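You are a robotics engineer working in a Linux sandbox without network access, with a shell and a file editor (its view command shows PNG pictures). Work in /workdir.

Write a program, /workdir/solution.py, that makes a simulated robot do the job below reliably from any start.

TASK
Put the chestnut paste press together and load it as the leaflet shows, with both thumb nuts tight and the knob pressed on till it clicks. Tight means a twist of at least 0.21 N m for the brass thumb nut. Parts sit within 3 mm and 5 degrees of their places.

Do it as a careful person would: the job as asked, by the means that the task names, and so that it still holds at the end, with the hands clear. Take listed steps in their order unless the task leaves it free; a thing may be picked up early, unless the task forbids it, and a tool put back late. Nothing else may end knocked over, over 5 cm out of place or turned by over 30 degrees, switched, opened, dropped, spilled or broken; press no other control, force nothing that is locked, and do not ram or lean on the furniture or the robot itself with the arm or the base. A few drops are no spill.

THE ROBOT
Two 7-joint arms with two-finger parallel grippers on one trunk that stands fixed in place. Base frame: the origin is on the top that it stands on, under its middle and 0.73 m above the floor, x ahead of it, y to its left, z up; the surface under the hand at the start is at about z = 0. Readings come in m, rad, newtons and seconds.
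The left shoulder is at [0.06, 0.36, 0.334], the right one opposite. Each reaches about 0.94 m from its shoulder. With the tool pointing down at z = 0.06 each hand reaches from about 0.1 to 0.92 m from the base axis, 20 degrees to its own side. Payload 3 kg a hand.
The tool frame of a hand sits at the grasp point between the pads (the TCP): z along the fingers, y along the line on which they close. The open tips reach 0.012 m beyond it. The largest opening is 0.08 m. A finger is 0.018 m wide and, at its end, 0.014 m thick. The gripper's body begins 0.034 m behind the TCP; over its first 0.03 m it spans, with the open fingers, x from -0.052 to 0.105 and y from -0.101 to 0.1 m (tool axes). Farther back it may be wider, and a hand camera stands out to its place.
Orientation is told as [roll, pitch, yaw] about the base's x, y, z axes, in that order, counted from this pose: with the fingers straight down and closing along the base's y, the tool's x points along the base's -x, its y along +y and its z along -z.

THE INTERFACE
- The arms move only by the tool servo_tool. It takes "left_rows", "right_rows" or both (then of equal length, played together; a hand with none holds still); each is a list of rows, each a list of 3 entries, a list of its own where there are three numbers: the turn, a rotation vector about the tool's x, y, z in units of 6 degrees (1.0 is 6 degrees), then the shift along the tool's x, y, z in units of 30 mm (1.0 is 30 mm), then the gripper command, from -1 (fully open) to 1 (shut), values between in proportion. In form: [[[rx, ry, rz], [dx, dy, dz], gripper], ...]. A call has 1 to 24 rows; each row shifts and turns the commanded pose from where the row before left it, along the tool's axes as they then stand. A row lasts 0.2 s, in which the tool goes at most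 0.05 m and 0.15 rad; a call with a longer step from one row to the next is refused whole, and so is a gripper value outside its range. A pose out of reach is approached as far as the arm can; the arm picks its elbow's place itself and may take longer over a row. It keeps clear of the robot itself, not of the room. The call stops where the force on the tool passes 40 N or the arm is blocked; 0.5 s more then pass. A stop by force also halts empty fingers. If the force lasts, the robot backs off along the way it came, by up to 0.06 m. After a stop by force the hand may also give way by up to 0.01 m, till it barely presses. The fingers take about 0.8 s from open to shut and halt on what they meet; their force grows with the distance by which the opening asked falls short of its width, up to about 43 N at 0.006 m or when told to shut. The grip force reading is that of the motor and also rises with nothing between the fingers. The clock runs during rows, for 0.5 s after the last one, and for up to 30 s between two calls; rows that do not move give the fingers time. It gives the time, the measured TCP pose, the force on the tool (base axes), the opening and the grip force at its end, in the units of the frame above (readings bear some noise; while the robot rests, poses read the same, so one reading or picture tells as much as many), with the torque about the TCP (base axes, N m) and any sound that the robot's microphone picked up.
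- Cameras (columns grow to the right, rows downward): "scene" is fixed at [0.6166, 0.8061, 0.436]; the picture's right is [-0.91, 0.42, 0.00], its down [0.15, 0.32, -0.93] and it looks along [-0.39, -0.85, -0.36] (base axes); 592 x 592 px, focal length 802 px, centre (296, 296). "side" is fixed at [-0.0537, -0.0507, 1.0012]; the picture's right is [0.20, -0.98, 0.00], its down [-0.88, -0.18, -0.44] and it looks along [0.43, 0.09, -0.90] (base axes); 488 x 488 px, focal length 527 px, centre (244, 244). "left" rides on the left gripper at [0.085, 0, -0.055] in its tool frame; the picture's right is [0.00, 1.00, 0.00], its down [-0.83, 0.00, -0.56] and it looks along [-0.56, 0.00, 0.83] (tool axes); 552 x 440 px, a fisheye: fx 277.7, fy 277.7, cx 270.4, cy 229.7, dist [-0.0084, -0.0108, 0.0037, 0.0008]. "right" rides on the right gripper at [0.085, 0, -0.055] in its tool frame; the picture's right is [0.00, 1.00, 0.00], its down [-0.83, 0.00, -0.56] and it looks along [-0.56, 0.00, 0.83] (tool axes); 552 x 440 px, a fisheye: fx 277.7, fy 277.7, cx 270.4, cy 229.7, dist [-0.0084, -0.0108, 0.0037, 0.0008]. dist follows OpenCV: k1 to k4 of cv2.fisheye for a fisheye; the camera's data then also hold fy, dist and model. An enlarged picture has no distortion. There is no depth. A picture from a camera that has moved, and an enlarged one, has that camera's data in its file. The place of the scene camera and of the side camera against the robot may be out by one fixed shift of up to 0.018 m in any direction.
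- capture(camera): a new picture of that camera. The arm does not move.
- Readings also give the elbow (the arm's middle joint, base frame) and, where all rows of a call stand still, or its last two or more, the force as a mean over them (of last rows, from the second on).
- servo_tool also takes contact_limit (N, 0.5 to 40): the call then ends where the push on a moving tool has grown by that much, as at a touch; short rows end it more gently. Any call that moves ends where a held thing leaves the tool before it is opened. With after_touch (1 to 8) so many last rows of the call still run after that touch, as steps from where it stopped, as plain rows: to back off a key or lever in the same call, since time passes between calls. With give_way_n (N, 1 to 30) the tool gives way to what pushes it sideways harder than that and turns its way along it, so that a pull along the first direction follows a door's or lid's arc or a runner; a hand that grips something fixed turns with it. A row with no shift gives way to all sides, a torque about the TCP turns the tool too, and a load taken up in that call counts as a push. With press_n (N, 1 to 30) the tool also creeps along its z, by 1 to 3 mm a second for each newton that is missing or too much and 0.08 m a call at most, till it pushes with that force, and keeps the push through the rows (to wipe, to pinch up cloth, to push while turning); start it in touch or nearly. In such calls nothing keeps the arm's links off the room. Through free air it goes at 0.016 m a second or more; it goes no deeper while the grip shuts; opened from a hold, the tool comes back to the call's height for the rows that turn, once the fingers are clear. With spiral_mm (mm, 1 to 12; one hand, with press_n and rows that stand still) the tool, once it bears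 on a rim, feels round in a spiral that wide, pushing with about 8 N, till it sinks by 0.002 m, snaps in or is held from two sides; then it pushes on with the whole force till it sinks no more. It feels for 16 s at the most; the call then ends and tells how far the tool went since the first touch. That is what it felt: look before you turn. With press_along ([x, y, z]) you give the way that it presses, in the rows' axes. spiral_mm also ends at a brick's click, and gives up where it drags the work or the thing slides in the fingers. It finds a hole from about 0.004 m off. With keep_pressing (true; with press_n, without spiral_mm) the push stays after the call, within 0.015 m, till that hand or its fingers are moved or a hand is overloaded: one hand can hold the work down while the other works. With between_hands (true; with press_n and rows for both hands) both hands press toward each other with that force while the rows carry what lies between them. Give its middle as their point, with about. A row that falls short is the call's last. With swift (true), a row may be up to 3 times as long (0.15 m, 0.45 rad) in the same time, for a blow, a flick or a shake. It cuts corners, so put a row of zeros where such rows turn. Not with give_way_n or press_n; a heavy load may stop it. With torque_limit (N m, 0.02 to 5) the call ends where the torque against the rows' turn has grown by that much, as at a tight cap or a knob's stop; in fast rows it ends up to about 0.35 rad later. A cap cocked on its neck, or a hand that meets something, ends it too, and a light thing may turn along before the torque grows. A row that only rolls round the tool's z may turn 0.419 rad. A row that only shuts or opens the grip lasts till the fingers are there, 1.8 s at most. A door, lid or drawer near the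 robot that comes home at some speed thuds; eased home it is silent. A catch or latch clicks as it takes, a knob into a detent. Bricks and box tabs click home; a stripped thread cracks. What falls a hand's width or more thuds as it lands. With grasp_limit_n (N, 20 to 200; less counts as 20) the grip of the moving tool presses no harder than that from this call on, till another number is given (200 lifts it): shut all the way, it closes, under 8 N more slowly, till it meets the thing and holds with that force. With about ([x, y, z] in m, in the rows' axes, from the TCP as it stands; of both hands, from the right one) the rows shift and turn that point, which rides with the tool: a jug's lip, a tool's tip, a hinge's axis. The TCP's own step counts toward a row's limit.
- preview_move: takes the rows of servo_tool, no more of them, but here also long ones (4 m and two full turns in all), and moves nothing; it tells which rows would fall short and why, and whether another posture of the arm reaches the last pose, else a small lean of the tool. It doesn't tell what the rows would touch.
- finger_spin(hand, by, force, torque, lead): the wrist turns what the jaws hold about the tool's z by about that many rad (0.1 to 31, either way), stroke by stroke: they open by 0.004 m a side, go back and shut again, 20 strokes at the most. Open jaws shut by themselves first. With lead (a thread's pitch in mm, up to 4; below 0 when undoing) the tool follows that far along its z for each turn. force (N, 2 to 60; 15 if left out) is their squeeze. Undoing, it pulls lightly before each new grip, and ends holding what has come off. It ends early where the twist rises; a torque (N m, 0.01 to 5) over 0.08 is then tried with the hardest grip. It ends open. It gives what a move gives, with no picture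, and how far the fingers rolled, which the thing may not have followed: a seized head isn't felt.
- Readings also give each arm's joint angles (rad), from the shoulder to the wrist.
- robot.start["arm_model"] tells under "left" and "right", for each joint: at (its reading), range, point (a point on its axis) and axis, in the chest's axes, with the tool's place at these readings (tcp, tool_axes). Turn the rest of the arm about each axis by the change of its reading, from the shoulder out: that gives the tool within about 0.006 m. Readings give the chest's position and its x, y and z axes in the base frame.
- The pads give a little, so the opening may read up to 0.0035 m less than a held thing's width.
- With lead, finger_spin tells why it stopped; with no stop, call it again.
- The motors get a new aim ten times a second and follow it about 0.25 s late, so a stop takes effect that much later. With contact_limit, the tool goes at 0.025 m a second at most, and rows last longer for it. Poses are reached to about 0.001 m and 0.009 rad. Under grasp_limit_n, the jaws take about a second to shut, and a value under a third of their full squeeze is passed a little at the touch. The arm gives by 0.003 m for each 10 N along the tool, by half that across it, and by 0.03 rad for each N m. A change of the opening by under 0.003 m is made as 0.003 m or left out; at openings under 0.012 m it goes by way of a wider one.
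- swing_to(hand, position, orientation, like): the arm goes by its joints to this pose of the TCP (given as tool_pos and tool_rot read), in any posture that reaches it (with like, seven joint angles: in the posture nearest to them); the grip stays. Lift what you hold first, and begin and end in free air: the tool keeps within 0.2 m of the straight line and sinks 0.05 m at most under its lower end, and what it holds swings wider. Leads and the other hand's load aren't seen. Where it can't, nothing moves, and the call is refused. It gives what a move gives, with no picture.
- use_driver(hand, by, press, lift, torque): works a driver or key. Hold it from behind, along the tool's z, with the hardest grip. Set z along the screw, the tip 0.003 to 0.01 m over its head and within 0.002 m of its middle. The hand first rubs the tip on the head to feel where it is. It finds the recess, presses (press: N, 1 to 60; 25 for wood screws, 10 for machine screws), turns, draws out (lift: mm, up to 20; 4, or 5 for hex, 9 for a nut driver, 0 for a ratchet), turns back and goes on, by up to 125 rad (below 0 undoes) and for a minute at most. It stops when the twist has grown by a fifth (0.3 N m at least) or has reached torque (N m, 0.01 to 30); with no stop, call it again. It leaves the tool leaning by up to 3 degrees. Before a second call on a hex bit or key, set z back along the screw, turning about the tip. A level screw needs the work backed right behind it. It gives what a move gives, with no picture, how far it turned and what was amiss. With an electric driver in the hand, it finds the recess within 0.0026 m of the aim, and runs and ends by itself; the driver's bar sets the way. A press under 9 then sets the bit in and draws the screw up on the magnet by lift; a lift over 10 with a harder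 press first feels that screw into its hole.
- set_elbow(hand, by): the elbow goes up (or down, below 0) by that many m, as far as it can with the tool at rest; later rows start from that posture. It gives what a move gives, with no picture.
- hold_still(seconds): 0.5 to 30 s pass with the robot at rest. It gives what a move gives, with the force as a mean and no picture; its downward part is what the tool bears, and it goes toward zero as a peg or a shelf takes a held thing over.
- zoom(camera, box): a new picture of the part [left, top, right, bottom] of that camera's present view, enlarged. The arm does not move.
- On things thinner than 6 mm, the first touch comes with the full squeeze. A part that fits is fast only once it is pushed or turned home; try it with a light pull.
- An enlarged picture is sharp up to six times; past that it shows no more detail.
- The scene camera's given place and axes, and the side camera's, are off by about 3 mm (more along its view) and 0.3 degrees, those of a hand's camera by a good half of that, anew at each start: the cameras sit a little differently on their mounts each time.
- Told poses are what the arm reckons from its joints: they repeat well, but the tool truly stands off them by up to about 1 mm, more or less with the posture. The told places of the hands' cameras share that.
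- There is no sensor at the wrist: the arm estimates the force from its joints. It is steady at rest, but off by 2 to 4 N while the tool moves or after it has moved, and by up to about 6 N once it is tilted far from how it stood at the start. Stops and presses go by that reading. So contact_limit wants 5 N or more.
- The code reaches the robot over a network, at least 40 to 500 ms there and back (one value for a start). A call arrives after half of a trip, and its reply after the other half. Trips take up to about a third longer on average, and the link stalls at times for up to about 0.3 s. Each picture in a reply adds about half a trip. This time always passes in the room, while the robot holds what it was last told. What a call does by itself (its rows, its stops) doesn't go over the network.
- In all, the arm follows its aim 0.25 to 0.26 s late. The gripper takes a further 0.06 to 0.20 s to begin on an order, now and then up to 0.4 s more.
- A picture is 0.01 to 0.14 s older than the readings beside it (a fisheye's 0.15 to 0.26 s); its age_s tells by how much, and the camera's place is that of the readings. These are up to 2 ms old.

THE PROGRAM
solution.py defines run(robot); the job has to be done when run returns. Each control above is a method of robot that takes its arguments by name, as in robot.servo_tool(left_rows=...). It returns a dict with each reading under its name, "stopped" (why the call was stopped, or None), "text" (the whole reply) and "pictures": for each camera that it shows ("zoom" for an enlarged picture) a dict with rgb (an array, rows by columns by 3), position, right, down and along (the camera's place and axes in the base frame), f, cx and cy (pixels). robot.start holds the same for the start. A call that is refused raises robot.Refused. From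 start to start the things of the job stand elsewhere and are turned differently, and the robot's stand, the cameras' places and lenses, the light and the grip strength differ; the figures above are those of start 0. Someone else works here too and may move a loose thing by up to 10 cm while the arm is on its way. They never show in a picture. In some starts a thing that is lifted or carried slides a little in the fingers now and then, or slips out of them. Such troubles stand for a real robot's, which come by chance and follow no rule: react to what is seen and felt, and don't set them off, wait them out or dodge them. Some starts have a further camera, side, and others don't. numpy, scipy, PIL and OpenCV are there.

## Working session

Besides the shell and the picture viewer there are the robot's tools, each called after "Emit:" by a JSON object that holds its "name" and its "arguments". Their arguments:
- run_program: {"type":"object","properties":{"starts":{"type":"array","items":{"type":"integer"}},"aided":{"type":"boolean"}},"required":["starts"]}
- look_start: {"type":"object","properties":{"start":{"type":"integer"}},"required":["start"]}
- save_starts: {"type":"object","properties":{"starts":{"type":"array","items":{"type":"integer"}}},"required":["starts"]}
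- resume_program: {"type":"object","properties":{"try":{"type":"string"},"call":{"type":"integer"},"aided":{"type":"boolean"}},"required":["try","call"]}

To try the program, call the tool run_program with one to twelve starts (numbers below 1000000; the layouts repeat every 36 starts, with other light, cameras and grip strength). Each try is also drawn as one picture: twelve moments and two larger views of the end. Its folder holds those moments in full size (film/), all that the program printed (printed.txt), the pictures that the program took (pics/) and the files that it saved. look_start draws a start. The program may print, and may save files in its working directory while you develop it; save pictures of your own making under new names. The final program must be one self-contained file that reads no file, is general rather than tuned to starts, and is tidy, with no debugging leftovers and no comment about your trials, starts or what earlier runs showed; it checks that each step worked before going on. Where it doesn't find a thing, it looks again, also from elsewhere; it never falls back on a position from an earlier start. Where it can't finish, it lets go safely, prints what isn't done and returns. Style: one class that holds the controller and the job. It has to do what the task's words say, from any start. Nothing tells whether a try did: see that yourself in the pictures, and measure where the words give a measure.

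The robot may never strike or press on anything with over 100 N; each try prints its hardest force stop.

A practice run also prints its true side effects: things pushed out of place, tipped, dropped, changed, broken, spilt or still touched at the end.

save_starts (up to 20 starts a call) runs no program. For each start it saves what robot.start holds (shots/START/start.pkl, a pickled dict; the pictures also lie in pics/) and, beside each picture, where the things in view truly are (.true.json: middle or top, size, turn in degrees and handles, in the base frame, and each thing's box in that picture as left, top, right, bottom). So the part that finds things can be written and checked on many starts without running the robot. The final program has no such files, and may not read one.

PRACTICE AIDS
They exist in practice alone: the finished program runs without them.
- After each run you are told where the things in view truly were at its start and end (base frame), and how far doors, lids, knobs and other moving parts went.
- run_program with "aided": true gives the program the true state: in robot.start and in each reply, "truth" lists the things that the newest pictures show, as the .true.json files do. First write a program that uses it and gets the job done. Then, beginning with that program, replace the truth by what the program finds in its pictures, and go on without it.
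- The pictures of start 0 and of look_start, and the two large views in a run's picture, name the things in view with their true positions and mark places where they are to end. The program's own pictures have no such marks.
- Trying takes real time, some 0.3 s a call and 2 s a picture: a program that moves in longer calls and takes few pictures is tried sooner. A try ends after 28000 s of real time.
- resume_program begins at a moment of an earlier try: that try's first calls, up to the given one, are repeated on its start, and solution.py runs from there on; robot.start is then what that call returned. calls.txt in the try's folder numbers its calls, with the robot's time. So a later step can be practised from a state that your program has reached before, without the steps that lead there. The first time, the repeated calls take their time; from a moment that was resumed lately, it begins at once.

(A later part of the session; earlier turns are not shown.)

```bash
cd /workdir && cat src/e_vision.py; cat dev/trace.py; cat dev/log.sh; cat dev/build.sh
```

```text
# ----------------------------------------------------------------------------------------------
# Pictures
# ----------------------------------------------------------------------------------------------

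def told_eye(picture):
    """The camera's pose as the robot tells it."""
    axes = Rotation.from_matrix(np.c_[picture["right"], picture["down"], picture["along"]])
    return frame(1000 * np.array(picture["position"]), axes.as_matrix())


def lens_of(picture):
    return Record(focus=np.array([picture["f"], picture.get("fy", picture["f"])]),
                  centre=np.array([picture["cx"], picture["cy"]]) - 0.5,
                  bends=picture.get("dist"), size=np.array(picture["rgb"].shape[1::-1]))


def through(lens, points):
    """The pixels at which points, given in the camera's axes, appear."""
    flat, depth = points[..., :2], np.maximum(points[..., 2:], 1)
    if lens.bends is None:
        return flat / depth * lens.focus.astype(points.dtype) + lens.centre.astype(points.dtype)
    angle = np.arctan2(norm(flat)[..., None], depth)
    bent = angle * np.polyval([*lens.bends[::-1], 1], angle ** 2)
    return unit(flat) * bent * lens.focus + lens.centre


def project(view, points):
    return through(view.lens, apply(inverse(view.eye), points))


def sample(image, pixels):
    """An image at any array of pixels; zero outside it."""
    flat = pixels.astype(np.float32).reshape(-1, 2)
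    table = np.pad(flat, ((0, 1000 - len(flat) % 1000), (0, 0))).reshape(-1, 1000, 2)
    found = cv2.remap(image, table, None, cv2.INTER_LINEAR).reshape(-1, *image.shape[2:])
    return found[:len(flat)].reshape(pixels.shape[:-1] + image.shape[2:])


def view_of(picture, tool, mount):
    """A picture of a hand camera, with what is worked out from it once."""
    rgb = cv2.GaussianBlur(picture["rgb"].astype(np.float32), (0, 0), 0.8)
    slope = (cv2.Sobel(rgb, -1, 1, 0) + 1j * cv2.Sobel(rgb, -1, 0, 1)) / 8
    power = (abs(slope) ** 2).sum(2)
    grain = np.sqrt(np.percentile(power[power > 0], 35))
    grain_lines = -(slope ** 2).sum(2) / (power + (3 * grain + 1) ** 2)
    view = Record(rgb=rgb, tints=tints_of(rgb), grain=grain, lines=np.dstack([grain_lines.real, grain_lines.imag]),
                  fields={}, matches={}, lens=lens_of(picture), tool=tool, eye=tool @ mount,
                  open=np.zeros(rgb.shape[:2], np.uint8))
    view.open[3:-3, 3:-3] = 1
    return view


def tints_of(rgb):
    """Brightness, greenness and warmth of each pixel, against those of the green table."""
    red, green, blue = np.log(cv2.GaussianBlur(rgb, (0, 0), 1) + 10).transpose(2, 0, 1)
    tints = np.dstack([green, green - (red + blue) / 2, red - blue])
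    greenish = tints[(tints[..., 1] > 0.045) & (tints[..., 1] < 0.13) & (tints[..., 2] < 0.4)]
    return tints - (np.median(greenish, 0) if len(greenish) > 3000 else np.float32([5, 0.08, 0.05]))


def mask_hand(view, opening):
    for box in finger_boxes(opening) + [(-31, 31, y, y + 40, -50, -33) for y in range(-100, 100, 40)]:
        corners = project(view, apply(view.tool, box_skin(box, 15)))
        cv2.fillConvexPoly(view.open, cv2.convexHull(np.clip(corners, -3000, 3000).astype(np.int32)), 0)


def in_sight(view, points):
    """Whether points lie in the picture and not behind the hand."""
    return sample(view.open, project(view, points)) > 0


# ----------------------------------------------------------------------------------------------
# Fitting the parts' edges to pictures
# ----------------------------------------------------------------------------------------------

def outline_edges(form, eye):
    """The lines along which turned bodies curve out of an eye's sight."""
    edges = []
    for x, outline in form.lathes:
        bearing, distance = np.arctan2(eye[1], eye[0] - x), np.hypot(eye[1], eye[0] - x)
        for (r0, z0), (r1, z1) in zip(outline, outline[1:] + outline[:1]):
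            if abs(z1 - z0) > 3 and r0 and r1:
                level = r0 + (r1 - r0) * (eye[2] - z0) / (z1 - z0)
                if abs(level) < distance:
                    for angle in bearing + np.array([1, -1]) * np.arccos(level / distance):
                        c, s = np.cos(angle), np.sin(angle)
                        edges.append(line_edge((x + r0 * c, r0 * s, z0), (x + r1 * c, r1 * s, z1)))
    return edges


def hidden_by(body, points, eye, skin=0.25):
    """Whether a body lies between points and the eye."""
    form = SHAPES[body.kind]
    local = inverse(body.pose)
    start = apply(local, points)
    way = apply(local, eye) - start + 1e-9
    hidden = np.zeros(len(points), bool)
    if form.slab:
        a, b, _, top = form.slab
        cuts = (np.array([[(-a, -b, 0)], [(a, b, top)]]) + [[[skin]], [[-skin]]] - start) / way
        enter, leave = np.maximum(cuts.min(0).max(1), 0), np.minimum(cuts.max(0).min(1), 1)
        ends = start[:, :2] + np.array([enter, leave])[..., None] * way[:, :2]
        hidden = enter < leave
        for x, radius in form.holes:
            hidden &= norm(ends - (x, 0)).max(0) > radius + skin
    for x, inner, outer, low, high in form.tubes:
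        flat = start[:, :2] - (x, 0)
        cuts = np.clip((np.array([[low + skin], [high - skin]]) - start[:, 2]) / way[:, 2], 0, 1)
        nearest = np.clip(-(flat * way[:, :2]).sum(1) / (way[:, :2] ** 2).sum(1), cuts.min(0), cuts.max(0))
        radii = norm(flat + np.array([nearest, *cuts])[..., None] * way[:, :2])
        hidden |= ((cuts[0] != cuts[1]) & (radii[0] < outer - skin)
                   & (radii[1:].max(0) > (inner + skin if inner else -1)))
    return hidden


def carried(pose, edges):
    return np.c_[apply(pose, edges[:, :3]), edges[:, 3:] @ pose[:3, :3].T]


def edges_seen(body, eye, others=()):
    """The edges of a body that nothing hides from an eye. The clear barrel shows all of its own."""
    form = SHAPES[body.kind]
    edges = carried(body.pose, np.vstack([form.creases] + outline_edges(form, apply(inverse(body.pose), eye))))
    for other in [body] * (body.kind != "barrel") + [other for other in others if other is not body]:
        edges = edges[~hidden_by(other, edges[:, :3], eye)]
    return edges


def edges_shown(view, body, others=()):
    edges = edges_seen(body, view.eye[:3, 3], others)
    return edges[in_sight(view, edges[:, :3])]


def line_field(view, blur):
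    """The direction of the picture's lines, blurred by some pixels, and where they are in sight."""
    blur = max(round(blur, 1), 0.3)
    if blur not in view.fields:
        field = np.dstack([cv2.GaussianBlur(view.lines, (0, 0), blur), np.ones_like(view.open)])
        view.fields = {blur: (field * view.open[..., None]).astype(np.float32)}
    return view.fields[blur]


def agreement(view, edges, shifts, blur):
    """For each shift of some edges: how many of their points lie on like lines, and are in sight."""
    local = inverse(view.eye)
    points = apply(local, edges[:, :3]).astype(np.float32)
    moves = (shifts @ local[:3, :3].T).astype(np.float32)
    middle = points + moves.mean(0)
    runs = through(view.lens, middle + edges[:, 3:] @ local[:3, :3].T) - through(view.lens, middle)
    runs = (unit(runs) @ (1, 1j)) ** 2
    field = line_field(view, blur * view.lens.focus[0] / norm(middle.mean(0)))
    sums = []
    for some in np.array_split(moves, len(moves) // 4000 + 1):
        found = sample(field, through(view.lens, points + some[:, None]))
        sums.append(np.c_[found[..., 0] @ runs.real + found[..., 1] @ runs.imag, found[..., 2].sum(1)])
    return np.vstack(sums).T


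def offsets_to_picture(view, edges, reach):
    """For each edge point: the way across the edge, how far the picture's edge lies along that way
    (looking about reach far) and how distinct it is."""
    points, runs = edges[:, :3], edges[:, 3:]
    rays = points - view.eye[:3, 3]
    across = unit(np.cross(rays, runs))
    pixel = (norm(rays) / view.lens.focus[0])[:, None]
    width = max(reach / np.median(pixel), 1)
    steps = np.arange(-round(3 * width) - 1, round(3 * width) + 1.1, 0.5)
    paths = points[:, None] + (steps * pixel)[..., None] * across[:, None]
    shades = sum(sample(view.rgb, project(view, paths + (k * pixel * runs)[:, None])) for k in (-2, 0, 2)) / 3
    slope = norm(shades[:, 3:] - shades[:, :-3]) / 1.5
    before, here, after = slope[:, :-2], slope[:, 1:-1], slope[:, 2:]
    places = steps[1:-4] + 0.75 + 0.25 * (before - after) / np.minimum(before - 2 * here + after, -1e-6)
    strength = ((here >= before) & (here > after)) * here ** 2 / (here ** 2 + (3 * view.grain + 1) ** 2)
    rank = strength * (1 + 0.15 * np.log1p(here)) * np.exp(-0.5 * (places / width) ** 2)
    best = np.arange(len(points)), rank.argmax(1)
    found = np.clip(places[best], steps[0], steps[-1])
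    return across, found * pixel[:, 0], strength[best] / (1 + (found / width) ** 2) ** 2


def group(bodies, spread):
    """Bodies that move as one. Spread is how far they may be off, in the first one's axes:
    along x, y and z, and about them in degrees."""
    return Record(bodies=bodies, spread=np.multiply(spread, (1, 1, 1, DEG, DEG, DEG)) + 1e-6, moved=np.zeros(6))


def move_group(members, motion):
    pivot = members.bodies[0].pose
    change = pivot @ frame(motion[:3], turned(motion[3:])) @ inverse(pivot)
    for body in members.bodies:
        body.pose = change @ body.pose
    members.moved += motion


def fit(views, groups, others=(), reaches=(1.2, 0.9, 0.6, 0.45, 0.3, 0.25, 0.2, 0.2)):
    """Moves groups of bodies until their edges lie on those in the pictures."""
    bodies = list({id(body): body for members in groups for body in members.bodies}.values())
    spread = np.concatenate([members.spread for members in groups])
    shown = [(view, body, carried(inverse(body.pose), edges_shown(view, body, [*bodies, *others])))
             for view in views for body in bodies]
    for reach in reaches:
        rows = [np.diag(1 / spread)]
        wanted = [-np.concatenate([members.moved for members in groups]) / spread]
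        for view, body, own_edges in shown:
            if not len(own_edges):
                continue
            edges = carried(body.pose, own_edges)
            across, offset, trust = offsets_to_picture(view, edges, reach)
            weight = np.sqrt(trust) / (0.5 + reach)
            effects = []
            for members in groups:
                pivot = members.bodies[0].pose
                arm, way = apply(inverse(pivot), edges[:, :3]), across @ pivot[:3, :3]
                effects.append(np.c_[way, np.cross(arm, way)] * any(body is b for b in members.bodies))
            rows.append(np.hstack(effects) * weight[:, None])
            wanted.append(offset * weight)
        motions = np.linalg.lstsq(np.vstack(rows) * spread, np.concatenate(wanted), rcond=None)[0] * spread
        for members, motion in zip(groups, motions.reshape(-1, 6)):
            move_group(members, motion)


def best_shift(views, bodies, shifts, others=(), blur=0.3):
    """The one of some shifts that lays bodies best on the pictures."""
    scores = np.zeros(len(shifts))
    for view in views:
        edges = np.vstack([edges_shown(view, body, [*bodies, *others]) for body in bodies])
        if len(edges):
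            scores += agreement(view, edges[::len(edges) // 400 + 1], shifts, blur)[0]
    return shifts[scores.argmax()]


def support(view, bodies, others=()):
    """The share of some bodies' edges that a picture bears out."""
    edges = np.vstack([edges_shown(view, body, [*bodies, *others]) for body in bodies])
    return agreement(view, edges, np.zeros((1, 3)), 0)[0, 0] / (len(edges) + 20) if len(edges) else 0


def lattice(reach, spacing):
    """Points around the origin, as far as reach along x, y and z."""
    ticks = [np.arange(-(far // spacing), far // spacing + 1) * spacing for far in reach]
    return np.stack(np.meshgrid(*ticks, indexing="ij"), -1).reshape(-1, 3)


def mount_error(view):
    """How far the wide open pads appear from where they are, in the tool's axes."""
    pads = Record(kind="pads", pose=view.tool)
    shifts = lattice((9, 5, 9), 0.6) @ view.tool[:3, :3].T
    pads.pose = shifted(pads.pose, best_shift([view], [pads], shifts))
    fit([view], [group([pads], (2, 2, 2, 0, 0, 0))], reaches=(0.6, 0.4, 0.3, 0.3, 0.3))
    return apply(inverse(view.tool), pads.pose[:3, 3])


# ======================= development tracer =======================
import zlib as _z, base64 as _b, pickle as _pk, time as _tm, os as _os, sys as _sys
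np.set_printoptions(suppress=True, precision=1, linewidth=200)
_NAMES={'press base':'base','catch cup':'cup','barrel shelf':'shelf','perforated die':'die','red seal ring':'ring','clear barrel':'barrel','chestnut paste roll':'paste','piston':'piston','long sleeve':'sleeve','top bar':'bar','guide bush':'bush','brass thumb nut':'nut','round knob':'knob'}
_print=print
def print(*a,echo=True):
    if echo or OFFLINE:_print(*[str(x)[:150] for x in a],flush=True)
    if not OFFLINE:
        with open('trace.txt','a') as f:_print(*a,file=f)
class _Rec:
    def __init__(s,robot,n=0):
        s.r=robot;s.Refused=robot.Refused;s.start=robot.start;s.n=n;s.truth=[];s.f=open('replies.pkl','wb') if not OFFLINE else None;s.keep('start',{},robot.start)
    def keep(s,name,kw,r):
        if isinstance(r,dict) and r.get('pictures'):s.truth=r.get('truth') or []
        if s.f:
            if isinstance(r,dict):
                r={k:v for k,v in r.items() if k!='arm_model'}
                r['pictures']={k:{**p,'rgb':None} for k,p in (r.get('pictures') or {}).items()};r.pop('text',None)
            _pk.dump((name,kw,r),s.f);s.f.flush()
    def __getattr__(s,name):
        def call(**kw):
            try:r=getattr(s.r,name)(**kw)
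            except s.Refused as e:s.keep(name,kw,str(e));print('   REFUSED',name,str(e)[:200],echo=False);raise
            s.n+=1;s.keep(name,kw,r);return r
        return call
class Traced(Job):
    def say(s,*a): print(f"#{s.robot.n} {s.readings['t']:.0f}s",*a,echo=False)
    def true(s,body):
        c=apply(body.pose,(0,0,SHAPES[body.kind].height/2));T=[t for t in s.robot.truth if _NAMES.get(t['name'])==body.kind]
        if not T:return None,None
        t=min(T,key=lambda t:norm(np.array(t['centre'])*1000-c));return c-np.array(t['centre'])*1000,t
    def err(s,body):
        e,t=s.true(body)
        if e is None:return ''
        y=f" dyaw {(yaw_of(body.pose)/DEG-t['yaw']+90)%180-90:.1f}" if SHAPES[body.kind].slab else ''
        return f"ERR {body.kind} {e@s.pose()[:3,:3]*(1,1,-1)} lean {lean_of(body.pose)/DEG:.1f}/{t['tilt']}{y}"
    def command(s,name,**kw):
        try:return super().command(name,**kw)
        finally:
            r=s.readings;f=_sys._getframe(1);names=[]
            while f and f.f_code.co_name not in('carry_out','run'):
                if f.f_code.co_name not in('play','<genexpr>','glide','lift','command'):names.append(f.f_code.co_name)
                f=f.f_back
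            names=[n for i,n in enumerate(names) if n not in names[:i]]
            s.say('  .',s.hand[0],'<'.join(names[:2]),s.pose()[:3,3],f"u={s.underside():.1f}" if s.load else '',f"w={s.opening():.1f}",'F',np.array(r[s.hand+'_contact_force']),f"tq {r[s.hand+'_wrist_torque'][2]}" if 'roll' in names else '',('STOP '+r['stopped'][r['stopped'].find(':')+1:][:60]) if r['stopped'] else '',('HEARD '+str(r['heard'])) if r.get('heard') else '')
    def survey(s):
        t=_tm.process_time();super().survey()
        s.say('SURVEY cpu %.0f'%(_tm.process_time()-t),'base',s.press[0].pose[:2,3],round(yaw_of(s.press[0].pose)/DEG),' '.join(f"{p.kind}({p.pose[0,3]:.0f},{p.pose[1,3]:.0f}{'' if lean_of(p.pose)<.07 else ',L%.0f'%(lean_of(p.pose)/DEG)}):{p.likeness:.2f}" for p in s.loose))
    def plan_room(s,step,part,options):
        t=_tm.process_time();Traced.quiet=True;p=super().plan_room(step,part,options);Traced.quiet=False
        s.say('PLAN ROOM',None if not p else p.part.kind if p.part else f"drag {p.pick.hand} {p.pick.tool[:3,3]} {p.pick.tool[:3,2]} by {p.way} to {p.end[:2,3]} {yaw_of(p.end)/DEG:.0f}",'cpu %.0f'%(_tm.process_time()-t));return p
    def plan(s,step,part,reserved=False):
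        t=_tm.process_time();p=super().plan(step,part,reserved)
        if getattr(Traced,'quiet',0):return p
        s.say('PLAN',step.kind,'cost %.1f'%p.cost,'' if p.cost==np.inf else f"{p.pick.hand} tilt {lean_of(p.pick.tool@frame(rotation=FINGERS_DOWN))/DEG:.0f} pick {p.pick.cost:.1f} put {p.put.cost:.1f} {'' if p.final else 'RELAY'+str(p.put.stance[:2,3])}",'cpu %.0f'%(_tm.process_time()-t));return p
    def carry_out(s,step):
        s.say('=====',step.kind)
        if s.robot.f:open(f'state{s.robot.n}.z','wb').write(_z.compress(_pk.dumps((s.robot.n,{k:v for k,v in s.__dict__.items() if k not in('robot','readings','last','survey','free_hand','get_ready')}))))
        if len(LEAFLET)-len(s.to_do)>=ONLY:raise _Enough()
        return super().carry_out(step)
    def advance(s):
        try:return super().advance()
        except Exception as e:
            if not isinstance(e,(RuntimeError,s.robot.Refused)):
                import traceback;print('BUG',traceback.format_exc(),echo=False);print('BUG')
            raise
    def hover(s,way):
        ok=super().hover(way)
        s.say('  . hover ok' if ok else 'HOVER refused',s.hand[0],way.tool[:3,3],'%.1f'%way.cost,way.high,way.low)
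        return ok
    def look_at(s,points):
        s.last=super().look_at(points);return s.last
    def sight_part(s,part):
        p0=part.pose.copy()
        try:super().sight_part(part)
        finally:s.say('PART',part.kind,'moved',part.pose[:3,3]-p0[:3,3],'like %.2f'%likeness([s.last],part,s.loose+s.press),s.err(part))
    def sight_load(s,view,others):
        g=s.load.grasp.copy();s.held=Record(kind=s.load.part.kind,pose=view.tool@inverse(g));before=s.err(s.held)
        try:s.held=super().sight_load(view,others);return s.held
        finally:s.say('LOAD',s.held.kind,'change',(inverse(s.load.grasp)-inverse(g))[:3,3],turn_between(g,s.load.grasp)/DEG,'sup %.2f'%support(view,[s.held],others),s.err(s.held),'| prior',before[4:])
    def sight_press(s,points,reach):
        p0=s.press[0].pose.copy()
        try:super().sight_press(points,reach)
        finally:
            g=next(p for p in s.press if p.kind==s.load.step.gates[0][0]);a,b=s.true(s.held)[0],s.true(g)[0]
            s.say('PRESS',reach,'moved',s.press[0].pose[:3,3]-p0[:3,3],'%.1f'%((yaw_of(s.press[0].pose)-yaw_of(p0))/DEG),'sup %.2f'%support(s.last,s.press,[s.held]),s.err(g),'' if a is None or b is None else f"REL {(a-b)@s.pose()[:3,:3]}")
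    def sight_seat(s,step,yaw):
        p=super().sight_seat(step,yaw)
        s.say('SEAT',step.kind,*(('sup %.2f'%p.support,'off',p.pose[:3,3]-s.seat_of(step)[:3,3],s.err(p)) if p else ['NONE']));return p
RESUME=None
ONLY=99
class _Enough(BaseException):pass
OFFLINE=False
def run(robot):
    if RESUME:
        n,state=_pk.loads(_z.decompress(_b.b64decode(RESUME)));job=Traced.__new__(Traced);job.__dict__.update(state);job.robot=_Rec(robot,n);job.readings=robot.start
        job.to_do=LEAFLET[len(LEAFLET)-len(job.to_do):];job.get_ready=lambda:None
    else:job=Traced(_Rec(robot))
    try:job.run()
    except _Enough:pass
    job.say('END cpu %.0f'%_tm.process_time())
#!/bin/bash
# compact log of a run: dev/log.sh 024 [pattern]
grep -v '   \. ' /workdir/runs/$1*/trace.txt -h | grep -E "${2:-.}" | sed -E 's/ +/ /g; s/\[ /[/g; s/ \| prior.*//' | cut -c1-${W:-150}
#!/bin/bash
cd /workdir
if [ "$1" = final ]; then cat src/*.py > solution.py; else cat src/*.py dev/trace.py > solution.py; fi
if [ -n "$2" ]; then python3 -c "
import base64,sys
s=open('solution.py').read();open('solution.py','w').write(s.replace('RESUME=None','RESUME=%r'%base64.b64encode(open('$2','rb').read())))"; fi
python3 -c "compile(open('solution.py').read(),'s','exec')"
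```

```bash
cd /workdir && dev/e <<'EOF'
sub('B','''    found = found[(found[:, 1] > -1.25) & (found[:, 3] > 0.6)]
''','''    found = found[(found[:, 1] > -1.25) & (abs(found[:, 2]) < 2.05) & (found[:, 3] > 0.6)]
''')
EOF
grep -n "^ONLY" solution.py
```

```text
2015:ONLY=99
```

Emit:
{"name": "run_program", "arguments": {"starts": [10,11], "aided": true}}

```text
start 10: the program ran to its end; ended at 140 s after 81 calls; force stops 0; side effects: cp shelf is still touched; picture: runs/042_start10/film.png
truly, at the start (base frame, m): press base middle [0.298, 0.2, 0.089], turned -81.0 degrees; catch cup middle [0.414, -0.233, 0.01], turned -99.0 degrees; barrel shelf middle [0.263, 0.389, 0.019], turned -13.0 degrees; perforated die middle [0.171, 0.108, 0.015], turned -124.0 degrees; red seal ring middle [0.26, 0.023, 0.004], turned 96.0 degrees; clear barrel middle [0.154, -0.01, 0.025], turned 28.0 degrees; chestnut paste roll middle [0.489, -0.17, 0.018], turned 172.0 degrees; piston middle [0.41, -0.084, 0.043], turned -118.0 degrees; long sleeve middle [0.416, 0.459, 0.053], turned -75.0 degrees; long sleeve middle [0.43, 0.405, 0.053], turned -75.0 degrees; top bar middle [0.282, 0.473, 0.02], turned -13.0 degrees; guide bush middle [0.08, -0.047, 0.009], turned 150.0 degrees; brass thumb nut middle [0.142, -0.191, 0.007], turned 104.0 degrees; brass thumb nut middle [0.264, -0.143, 0.007], turned 37.0 degrees; round knob middle [0.594, -0.059, 0.013], turned -48.0 degrees; press leaflet middle [0.58, 0.223, 0.133], turned -87.0 degrees
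truly, at the end (base frame, m): press base middle [0.298, 0.2, 0.089], turned -81.0 degrees; catch cup middle [0.297, 0.2, 0.028], turned -60.0 degrees; barrel shelf middle [0.263, 0.388, 0.272], turned -13.0 degrees; perforated die middle [0.171, 0.108, 0.015], turned -124.0 degrees; red seal ring middle [0.26, 0.023, 0.004], turned 96.0 degrees; clear barrel middle [0.154, -0.01, 0.025], turned 28.0 degrees; chestnut paste roll middle [0.489, -0.17, 0.018], turned 172.0 degrees; piston middle [0.41, -0.084, 0.043], turned -118.0 degrees; long sleeve middle [0.416, 0.459, 0.053], turned -75.0 degrees; long sleeve middle [0.43, 0.405, 0.053], turned -75.0 degrees; top bar middle [0.282, 0.473, 0.02], turned -13.0 degrees; guide bush middle [0.08, -0.047, 0.009], turned 150.0 degrees; brass thumb nut middle [0.142, -0.191, 0.007], turned 104.0 degrees; brass thumb nut middle [0.264, -0.143, 0.007], turned 37.0 degrees; round knob middle [0.594, -0.059, 0.013], turned -48.0 degrees; long rest middle [0.272, 0.431, 0.008], turned -103.0 degrees
truly, parts that move: window handle turns from 0 (shut) to 90 (open) degrees: 0 at the start, 0 to 0 on the way, 0 at the end
shelf: the hand can't bring it down
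shelf: the hand can't bring it down
shelf: the hand can't bring it down
shelf: the hand can't bring it down
shelf: the hand can't bring it down
shelf: the hand can't bring it down
shelf: the hand can't bring it down
shelf: the hand can't bring it down
shelf: the hand can't bring it down
end: the hand can't bring it down
Not done: shelf, die, ring, barrel, paste, piston, sleeve, sleeve, bar, bush, nut, nut, knob
end: the other arm can't get out of the way

start 11: the program ran to its end; ended at 1543 s after 941 calls; force stops 0; side effects: none; picture: runs/042_start11/film.png
truly, at the start (base frame, m): press base middle [0.27, 0.413, 0.089], turned 168.0 degrees; catch cup middle [0.194, 0.08, 0.01], turned 178.0 degrees; barrel shelf middle [0.211, 0.548, 0.019], turned -1.0 degrees; perforated die middle [0.274, 0.253, 0.015], turned -69.0 degrees; red seal ring middle [0.389, -0.002, 0.004], turned 34.0 degrees; clear barrel middle [0.035, 0.129, 0.025], turned -57.0 degrees; chestnut paste roll middle [0.274, 0.181, 0.018], turned -1.0 degrees; piston middle [0.278, 0.116, 0.043], turned -102.0 degrees; long sleeve middle [0.42, 0.583, 0.053], turned -85.0 degrees; long sleeve middle [0.425, 0.527, 0.053], turned -85.0 degrees; top bar middle [0.214, 0.634, 0.02], turned -1.0 degrees; guide bush middle [0.098, 0.24, 0.009], turned -174.0 degrees; brass thumb nut middle [0.204, 0.163, 0.007], turned -140.0 degrees; brass thumb nut middle [0.523, 0.016, 0.007], turned -162.0 degrees; round knob middle [0.296, -0.014, 0.013], turned -78.0 degrees; peg block middle [0.422, 0.555, 0.015], turned -85.0 degrees
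truly, at the end (base frame, m): press base middle [0.319, 0.365, 0.089], turned -161.0 degrees; catch cup middle [0.32, 0.365, 0.028], turned -74.0 degrees; barrel shelf middle [0.32, 0.365, 0.066], turned 19.0 degrees; perforated die middle [0.32, 0.365, 0.077], turned -39.0 degrees; red seal ring middle [0.321, 0.365, 0.081], turned -117.0 degrees; clear barrel middle [0.32, 0.366, 0.11], turned -148.0 degrees; chestnut paste roll middle [0.318, 0.366, 0.109], turned 117.0 degrees; piston middle [0.319, 0.366, 0.169], turned -153.0 degrees; long sleeve middle [0.378, 0.385, 0.111], turned -26.0 degrees; long sleeve middle [0.26, 0.345, 0.111], turned -87.0 degrees; top bar middle [0.318, 0.365, 0.157], turned 19.0 degrees; guide bush middle [0.319, 0.366, 0.161], turned -134.0 degrees; brass thumb nut middle [0.26, 0.345, 0.169], turned 175.0 degrees; brass thumb nut middle [0.378, 0.385, 0.169], turned 133.0 degrees; round knob middle [0.319, 0.366, 0.215], turned -60.0 degrees
truly, parts that move: window sash turns from 0 (shut) to 80 (open) degrees: 0 at the start, 0 to 0 on the way, 0 at the end
nut: the nut is not where it was
```

```bash
cd /workdir; tail -n 60 runs/042_start10/trace.txt | sed -E 's/ +/ /g' | cut -c1-200; W=150 dev/log.sh 042_start11 "PLAN|SEAT|HOVER|REFUSED|SURVEY|^[a-zN]"
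```

```text
#75 130s . r go_down<take [258.8 366.2 85.4] w=24.3 F [ 0. 0.4 -2. ] 
#76 132s . r go_down<take [259.5 367.4 60.1] w=24.3 F [-0.3 1.1 -0.3] 
#77 132s PART shelf moved [-1.2 0.2 0. ] like 0.56 ERR shelf [-0.3 0.3 -0. ] lean 0.2/0 dyaw 0.7
#78 134s . r take [258.6 367.7 40.1] w=24.3 F [-0.5 0.3 -0.3] 
#79 135s . r take [257.8 366.6 28. ] w=24.3 F [ 0.4 0.4 -0.9] 
#80 137s . r grip<take [257.9 366.7 28.1] w=8.7 F [ 0.4 0.6 -0.8] 
#81 140s . r rise<fit_in [258. 365.5 280.6] u=267.5 w=8.7 F [-0.1 0.4 -3.1] 
#81 140s HOVER refused r [276. 196.5 75.5] 5.0 [ 1.2 0.2 -0. 2. 0. 1. -0.5] [ 1.2 0.5 -0. 2. 0. 0.6 -0.5]
#81 140s HOVER refused r [319.6 203.9 75. ] 12.5 [ 0.2 0.5 1.1 1.8 -0.5 1.1 -3.4] [ 0.6 0.7 0.5 1.9 -0.5 0.7 -3.4]
#81 140s HOVER refused r [276. 196.5 75. ] 30.0 [ 1.2 0.2 -0. 2. 0. 1. -0.5] [ 1.2 0.5 -0. 2. 0. 0.6 -0.5]
#81 140s HOVER refused r [319.6 203.9 75. ] 37.5 [ 0.2 0.5 1.1 1.8 -0.5 1.1 -3.4] [ 0.6 0.7 0.5 1.9 -0.5 0.7 -3.4]
shelf: the hand can't bring it down
#81 140s HOVER refused r [307.9 -30. 13. ] 1.7 [ 0.9 -0.3 -0. 2.6 -0. 0.9 -0.6] [ 0.9 0.4 0. 2.6 -0. 0.1 -0.6]
#81 140s HOVER refused r [352.1 -30. 13. ] 5.6 [-0.9 0.9 1.9 2.4 -0.8 1.2 -3.2] [ 0.3 0.5 0.4 2.5 -0.7 0.3 -3.3]
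#81 140s HOVER refused r [307.9 -30. 13. ] 26.7 [ 0.9 -0.3 -0. 2.6 -0. 0.9 -0.6] [ 0.9 0.4 0. 2.6 -0. 0.1 -0.6]
#81 140s HOVER refused r [352.1 -30. 13. ] 30.6 [-0.9 0.9 1.9 2.4 -0.8 1.2 -3.2] [ 0.3 0.5 0.4 2.5 -0.7 0.3 -3.3]
shelf: the hand can't bring it down
#81 140s HOVER refused r [307.9 -30. 13. ] 51.7 [ 0.9 -0.3 -0. 2.6 -0. 0.9 -0.6] [ 0.9 0.4 0. 2.6 -0. 0.1 -0.6]
#81 140s HOVER refused r [352.1 -30. 13. ] 61.6 [-0.9 0.9 1.9 2.4 -0.8 1.2 -3.2] [ 0.3 0.5 0.4 2.5 -0.7 0.3 -3.3]
#81 140s HOVER refused r [307.9 -30. 13. ] 76.7 [ 0.9 -0.3 -0. 2.6 -0. 0.9 -0.6] [ 0.9 0.4 0. 2.6 -0. 0.1 -0.6]
#81 140s HOVER refused r [352.1 -30. 13. ] 86.6 [-0.9 0.9 1.9 2.4 -0.8 1.2 -3.2] [ 0.3 0.5 0.4 2.5 -0.7 0.3 -3.3]
shelf: the hand can't bring it down
#81 140s HOVER refused r [307.9 -30. 13. ] 101.7 [ 0.9 -0.3 -0. 2.6 -0. 0.9 -0.6] [ 0.9 0.4 0. 2.6 -0. 0.1 -0.6]
#81 140s HOVER refused r [352.1 -30. 13. ] 117.6 [-0.9 0.9 1.9 2.4 -0.8 1.2 -3.2] [ 0.3 0.5 0.4 2.5 -0.7 0.3 -3.3]
#81 140s HOVER refused r [307.9 -30. 13. ] 126.7 [ 0.9 -0.3 -0. 2.6 -0. 0.9 -0.6] [ 0.9 0.4 0. 2.6 -0. 0.1 -0.6]
#81 140s HOVER refused r [352.1 -30. 13. ] 142.6 [-0.9 0.9 1.9 2.4 -0.8 1.2 -3.2] [ 0.3 0.5 0.4 2.5 -0.7 0.3 -3.3]
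shelf: the hand can't bring it down
#81 140s HOVER refused r [307.9 -30. 13. ] 151.7 [ 0.9 -0.3 -0. 2.6 -0. 0.9 -0.6] [ 0.9 0.4 0. 2.6 -0. 0.1 -0.6]
#81 140s HOVER refused r [352.1 -30. 13. ] 173.6 [-0.9 0.9 1.9 2.4 -0.8 1.2 -3.2] [ 0.3 0.5 0.4 2.5 -0.7 0.3 -3.3]
#81 140s HOVER refused r [307.9 -30. 13. ] 176.7 [ 0.9 -0.3 -0. 2.6 -0. 0.9 -0.6] [ 0.9 0.4 0. 2.6 -0. 0.1 -0.6]
#81 140s HOVER refused r [352.1 -30. 13. ] 198.6 [-0.9 0.9 1.9 2.4 -0.8 1.2 -3.2] [ 0.3 0.5 0.4 2.5 -0.7 0.3 -3.3]
shelf: the hand can't bring it down
#81 140s HOVER refused r [307.9 -30. 13. ] 201.7 [ 0.9 -0.3 -0. 2.6 -0. 0.9 -0.6] [ 0.9 0.4 0. 2.6 -0. 0.1 -0.6]
#81 140s HOVER refused r [307.9 -30. 13. ] 226.7 [ 0.9 -0.3 -0. 2.6 -0. 0.9 -0.6] [ 0.9 0.4 0. 2.6 -0. 0.1 -0.6]
#81 140s HOVER refused r [352.1 -30. 13. ] 229.6 [-0.9 0.9 1.9 2.4 -0.8 1.2 -3.2] [ 0.3 0.5 0.4 2.5 -0.7 0.3 -3.3]
#81 140s HOVER refused r [307.9 -30. 13. ] 251.7 [ 0.9 -0.3 -0. 2.6 -0. 0.9 -0.6] [ 0.9 0.4 0. 2.6 -0. 0.1 -0.6]
shelf: the hand can't bring it down
#81 140s HOVER refused r [352.1 -30. 13. ] 256.0 [-0.9 0.9 1.9 2.4 -0.8 1.2 -3.2] [ 0.3 0.5 0.4 2.5 -0.7 0.3 -3.3]
#81 140s HOVER refused r [352.1 -30. 13. ] 279.6 [-0.9 0.9 1.9 2.4 -0.8 1.2 -3.2] [ 0.3 0.5 0.4 2.5 -0.7 0.3 -3.3]
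#81 140s HOVER refused r [307.9 -30. 13. ] 282.7 [ 0.9 -0.3 -0. 2.6 -0. 0.9 -0.6] [ 0.9 0.4 0. 2.6 -0. 0.1 -0.6]
#81 140s HOVER refused r [352.1 -30. 13. ] 304.6 [-0.9 0.9 1.9 2.4 -0.8 1.2 -3.2] [ 0.3 0.5 0.4 2.5 -0.7 0.3 -3.3]
shelf: the hand can't bring it down
#81 140s HOVER refused r [307.9 -30. 13. ] 307.7 [ 0.9 -0.3 -0. 2.6 -0. 0.9 -0.6] [ 0.9 0.4 0. 2.6 -0. 0.1 -0.6]
#81 140s HOVER refused r [307.9 -30. 13. ] 332.7 [ 0.9 -0.3 -0. 2.6 -0. 0.9 -0.6] [ 0.9 0.4 0. 2.6 -0. 0.1 -0.6]
#81 140s HOVER refused r [352.1 -30. 13. ] 335.6 [-0.9 0.9 1.9 2.4 -0.8 1.2 -3.2] [ 0.3 0.5 0.4 2.5 -0.7 0.3 -3.3]
#81 140s HOVER refused r [307.9 -30. 13. ] 357.7 [ 0.9 -0.3 -0. 2.6 -0. 0.9 -0.6] [ 0.9 0.4 0. 2.6 -0. 0.1 -0.6]
shelf: the hand can't bring it down
#81 140s HOVER refused r [352.1 -30. 13. ] 362.0 [-0.9 0.9 1.9 2.4 -0.8 1.2 -3.2] [ 0.3 0.5 0.4 2.5 -0.7 0.3 -3.3]
#81 140s HOVER refused r [352.1 -30. 13. ] 385.6 [-0.9 0.9 1.9 2.4 -0.8 1.2 -3.2] [ 0.3 0.5 0.4 2.5 -0.7 0.3 -3.3]
#81 140s HOVER refused r [307.9 -30. 13. ] 388.7 [ 0.9 -0.3 -0. 2.6 -0. 0.9 -0.6] [ 0.9 0.4 0. 2.6 -0. 0.1 -0.6]
#81 140s HOVER refused r [352.1 -30. 13. ] 410.6 [-0.9 0.9 1.9 2.4 -0.8 1.2 -3.2] [ 0.3 0.5 0.4 2.5 -0.7 0.3 -3.3]
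shelf: the hand can't bring it down
#81 140s HOVER refused r [307.9 -30. 13. ] 413.7 [ 0.9 -0.3 -0. 2.6 -0. 0.9 -0.6] [ 0.9 0.4 0. 2.6 -0. 0.1 -0.6]
#81 140s HOVER refused r [307.9 -30. 13. ] 438.7 [ 0.9 -0.3 -0. 2.6 -0. 0.9 -0.6] [ 0.9 0.4 0. 2.6 -0. 0.1 -0.6]
#81 140s HOVER refused r [352.1 -30. 13. ] 441.6 [-0.9 0.9 1.9 2.4 -0.8 1.2 -3.2] [ 0.3 0.5 0.4 2.5 -0.7 0.3 -3.3]
#81 140s HOVER refused r [307.9 -30. 13. ] 463.7 [ 0.9 -0.3 -0. 2.6 -0. 0.9 -0.6] [ 0.9 0.4 0. 2.6 -0. 0.1 -0.6]
end: the hand can't bring it down
Not done: shelf, die, ring, barrel, paste, piston, sleeve, sleeve, bar, bush, nut, nut, knob
end: the other arm can't get out of the way
#81 140s END cpu 75
#37 44s SURVEY cpu 38 base [268.6 414. ] 168 shelf(208,549):0.79 bar(211,635):0.76 ring(388,-0):0.95 die(272,254):0.76 paste(273,183):0.85 bush(97,240
#37 44s PLAN cup cost 24.0 left tilt 54 pick 1.0 put 11.0 cpu 7
#37 44s PLAN ROOM die cpu 24
#61 112s PLAN cup cost 24.0 left tilt 54 pick 1.0 put 11.0 cpu 8
#61 112s PLAN ROOM drag left [207.7 425.4 95.5] [-0.2 -1. -0.1] by [55.6 -83.1 0. ] to [324.1 355.8] -168 cpu 14
#107 206s SURVEY cpu 36 base [317.5 365.4] -161 shelf(208,549):0.80 bar(211,635):0.76 ring(388,-0):0.95 die(449,122):0.81 paste(273,183):0.85 bush(97,
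#107 206s PLAN cup cost 4.5 right tilt 0 pick 0.8 put 3.7 cpu 1
#138 279s SEAT cup sup 0.42 off [0.3 0.2 -1.4] ERR cup [-0.9 -0.2 -0.9] lean 1.1/0
#139 282s PLAN shelf cost 28.4 left tilt 24 pick 3.3 put 0.9 RELAY[510. -60.] cpu 2
#167 332s PLAN shelf cost 12.1 right tilt 0 pick 1.4 put 10.1 cpu 3
#203 398s SEAT shelf sup 0.84 off [0.9 -0.5 -1.5] ERR shelf [-0.5 -0.1 -1.5] lean 0.7/0 dyaw 0.2
#204 401s PLAN die cost 3.1 right tilt 0 pick 0.7 put 2.4 cpu 1
#234 441s SEAT die sup 0.78 off [0.5 -0.4 -1.3] ERR die [-0.6 0.5 -1.3] lean 0.3/0
#235 443s PLAN ring cost 5.3 right tilt 12 pick 0.7 put 2.0 cpu 3
#265 487s SEAT ring sup 0.83 off [0.1 -0.4 -0.8] ERR ring [1.2 -0.1 -1.1] lean 0.1/0
#266 490s PLAN barrel cost 7.1 right tilt 0 pick 5.1 put 2.0 cpu 1
#301 547s SEAT barrel sup 0.37 off [-0.4 0.4 -1. ] ERR barrel [-1.3 0.5 -1. ] lean 0.8/0
#302 549s PLAN paste cost 2.1 right tilt 0 pick 1.0 put 1.1 cpu 1
#348 611s SEAT paste sup 0.67 off [0.4 -0. -1.1] ERR paste [0.2 -0.2 -0.6] lean 0.6/0
#349 614s PLAN piston cost 2.6 right tilt 0 pick 0.7 put 1.9 cpu 1
#379 655s SEAT piston sup 0.65 off [0. -0.8 -1. ] ERR piston [-0.1 0.5 -0.5] lean 0.9/0
#379 655s PLAN sleeve cost 6.9 left tilt 0 pick 0.9 put 5.4 cpu 2
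#379 655s PLAN sleeve cost 7.0 left tilt 0 pick 1.0 put 5.4 cpu 2
#414 712s SEAT sleeve sup 0.66 off [-0.5 0.2 -1.3] ERR sleeve [1.2 -0.2 -1.3] lean 0.1/0
#415 714s PLAN sleeve cost 13.5 left tilt 0 pick 1.0 put 0.7 RELAY[420. 0.] cpu 8
#438 755s PLAN sleeve cost 4.7 right tilt 0 pick 0.7 put 3.4 cpu 2
#474 814s SEAT sleeve sup 0.69 off [0.4 -0.3 -0.7] ERR sleeve [-0.4 0.2 -0.7] lean 0.2/0
#475 817s PLAN bar cost 7.5 left tilt 12 pick 1.8 put 2.5 cpu 0
#516 878s SEAT bar sup 0.78 off [-0.6 0.2 -0.6] ERR bar [0.3 1.2 -0.6] lean 0.6/0 dyaw 0.7
#517 881s PLAN bush cost 13.1 right tilt 30 pick 4.0 put 2.2 cpu 5
#525 902s HOVER refused r [98.7 237.5 27.4] 4.0 [0.2 0.2 1.3 2.3 0.4 0.4 -1. ] [0.9 0.8 0.5 2.2 -0.5 -0.1 -0.5]
#525 902s PLAN bush cost 17.4 left tilt 60 pick 2.0 put 2.2 cpu 8
#565 968s SEAT bush sup 0.77 off [0.8 -0.2 0.5] ERR bush [1.3 0.8 -1.3] lean 1.2/0
#566 970s PLAN nut cost 13.0 right tilt 0 pick 0.7 put 0.7 RELAY[420. 0.] cpu 6
#566 970s PLAN nut cost 4.0 left tilt 0 pick 0.7 put 3.3 cpu 1
#669 1149s SEAT nut sup 0.66 off [0.1 0.5 -0.6] ERR nut [0.7 -0.7 -0.6] lean 0.1/0
#670 1151s PLAN nut cost 6.4 right tilt 0 pick 0.7 put 5.1 cpu 1
nut: the nut is not where it was
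#710 1206s SURVEY cpu 18 base [317.7 365.7] -161 nut(203,164):0.52 knob(295,-13):0.78
#710 1206s PLAN nut cost 7.6 right tilt 0 pick 1.9 put 5.1 cpu 1
#902 1484s SEAT nut sup 0.69 off [0.2 0.1 -1.1] ERR nut [-0.2 0.3 -1.1] lean 0.3/0
#903 1486s PLAN knob cost 2.0 right tilt 0 pick 0.9 put 1.0 cpu 1
#938 1534s SEAT knob sup 0.65 off [0.2 -0.3 -1.1] ERR knob [0.5 0.1 -0.6] lean 0.2/0
```

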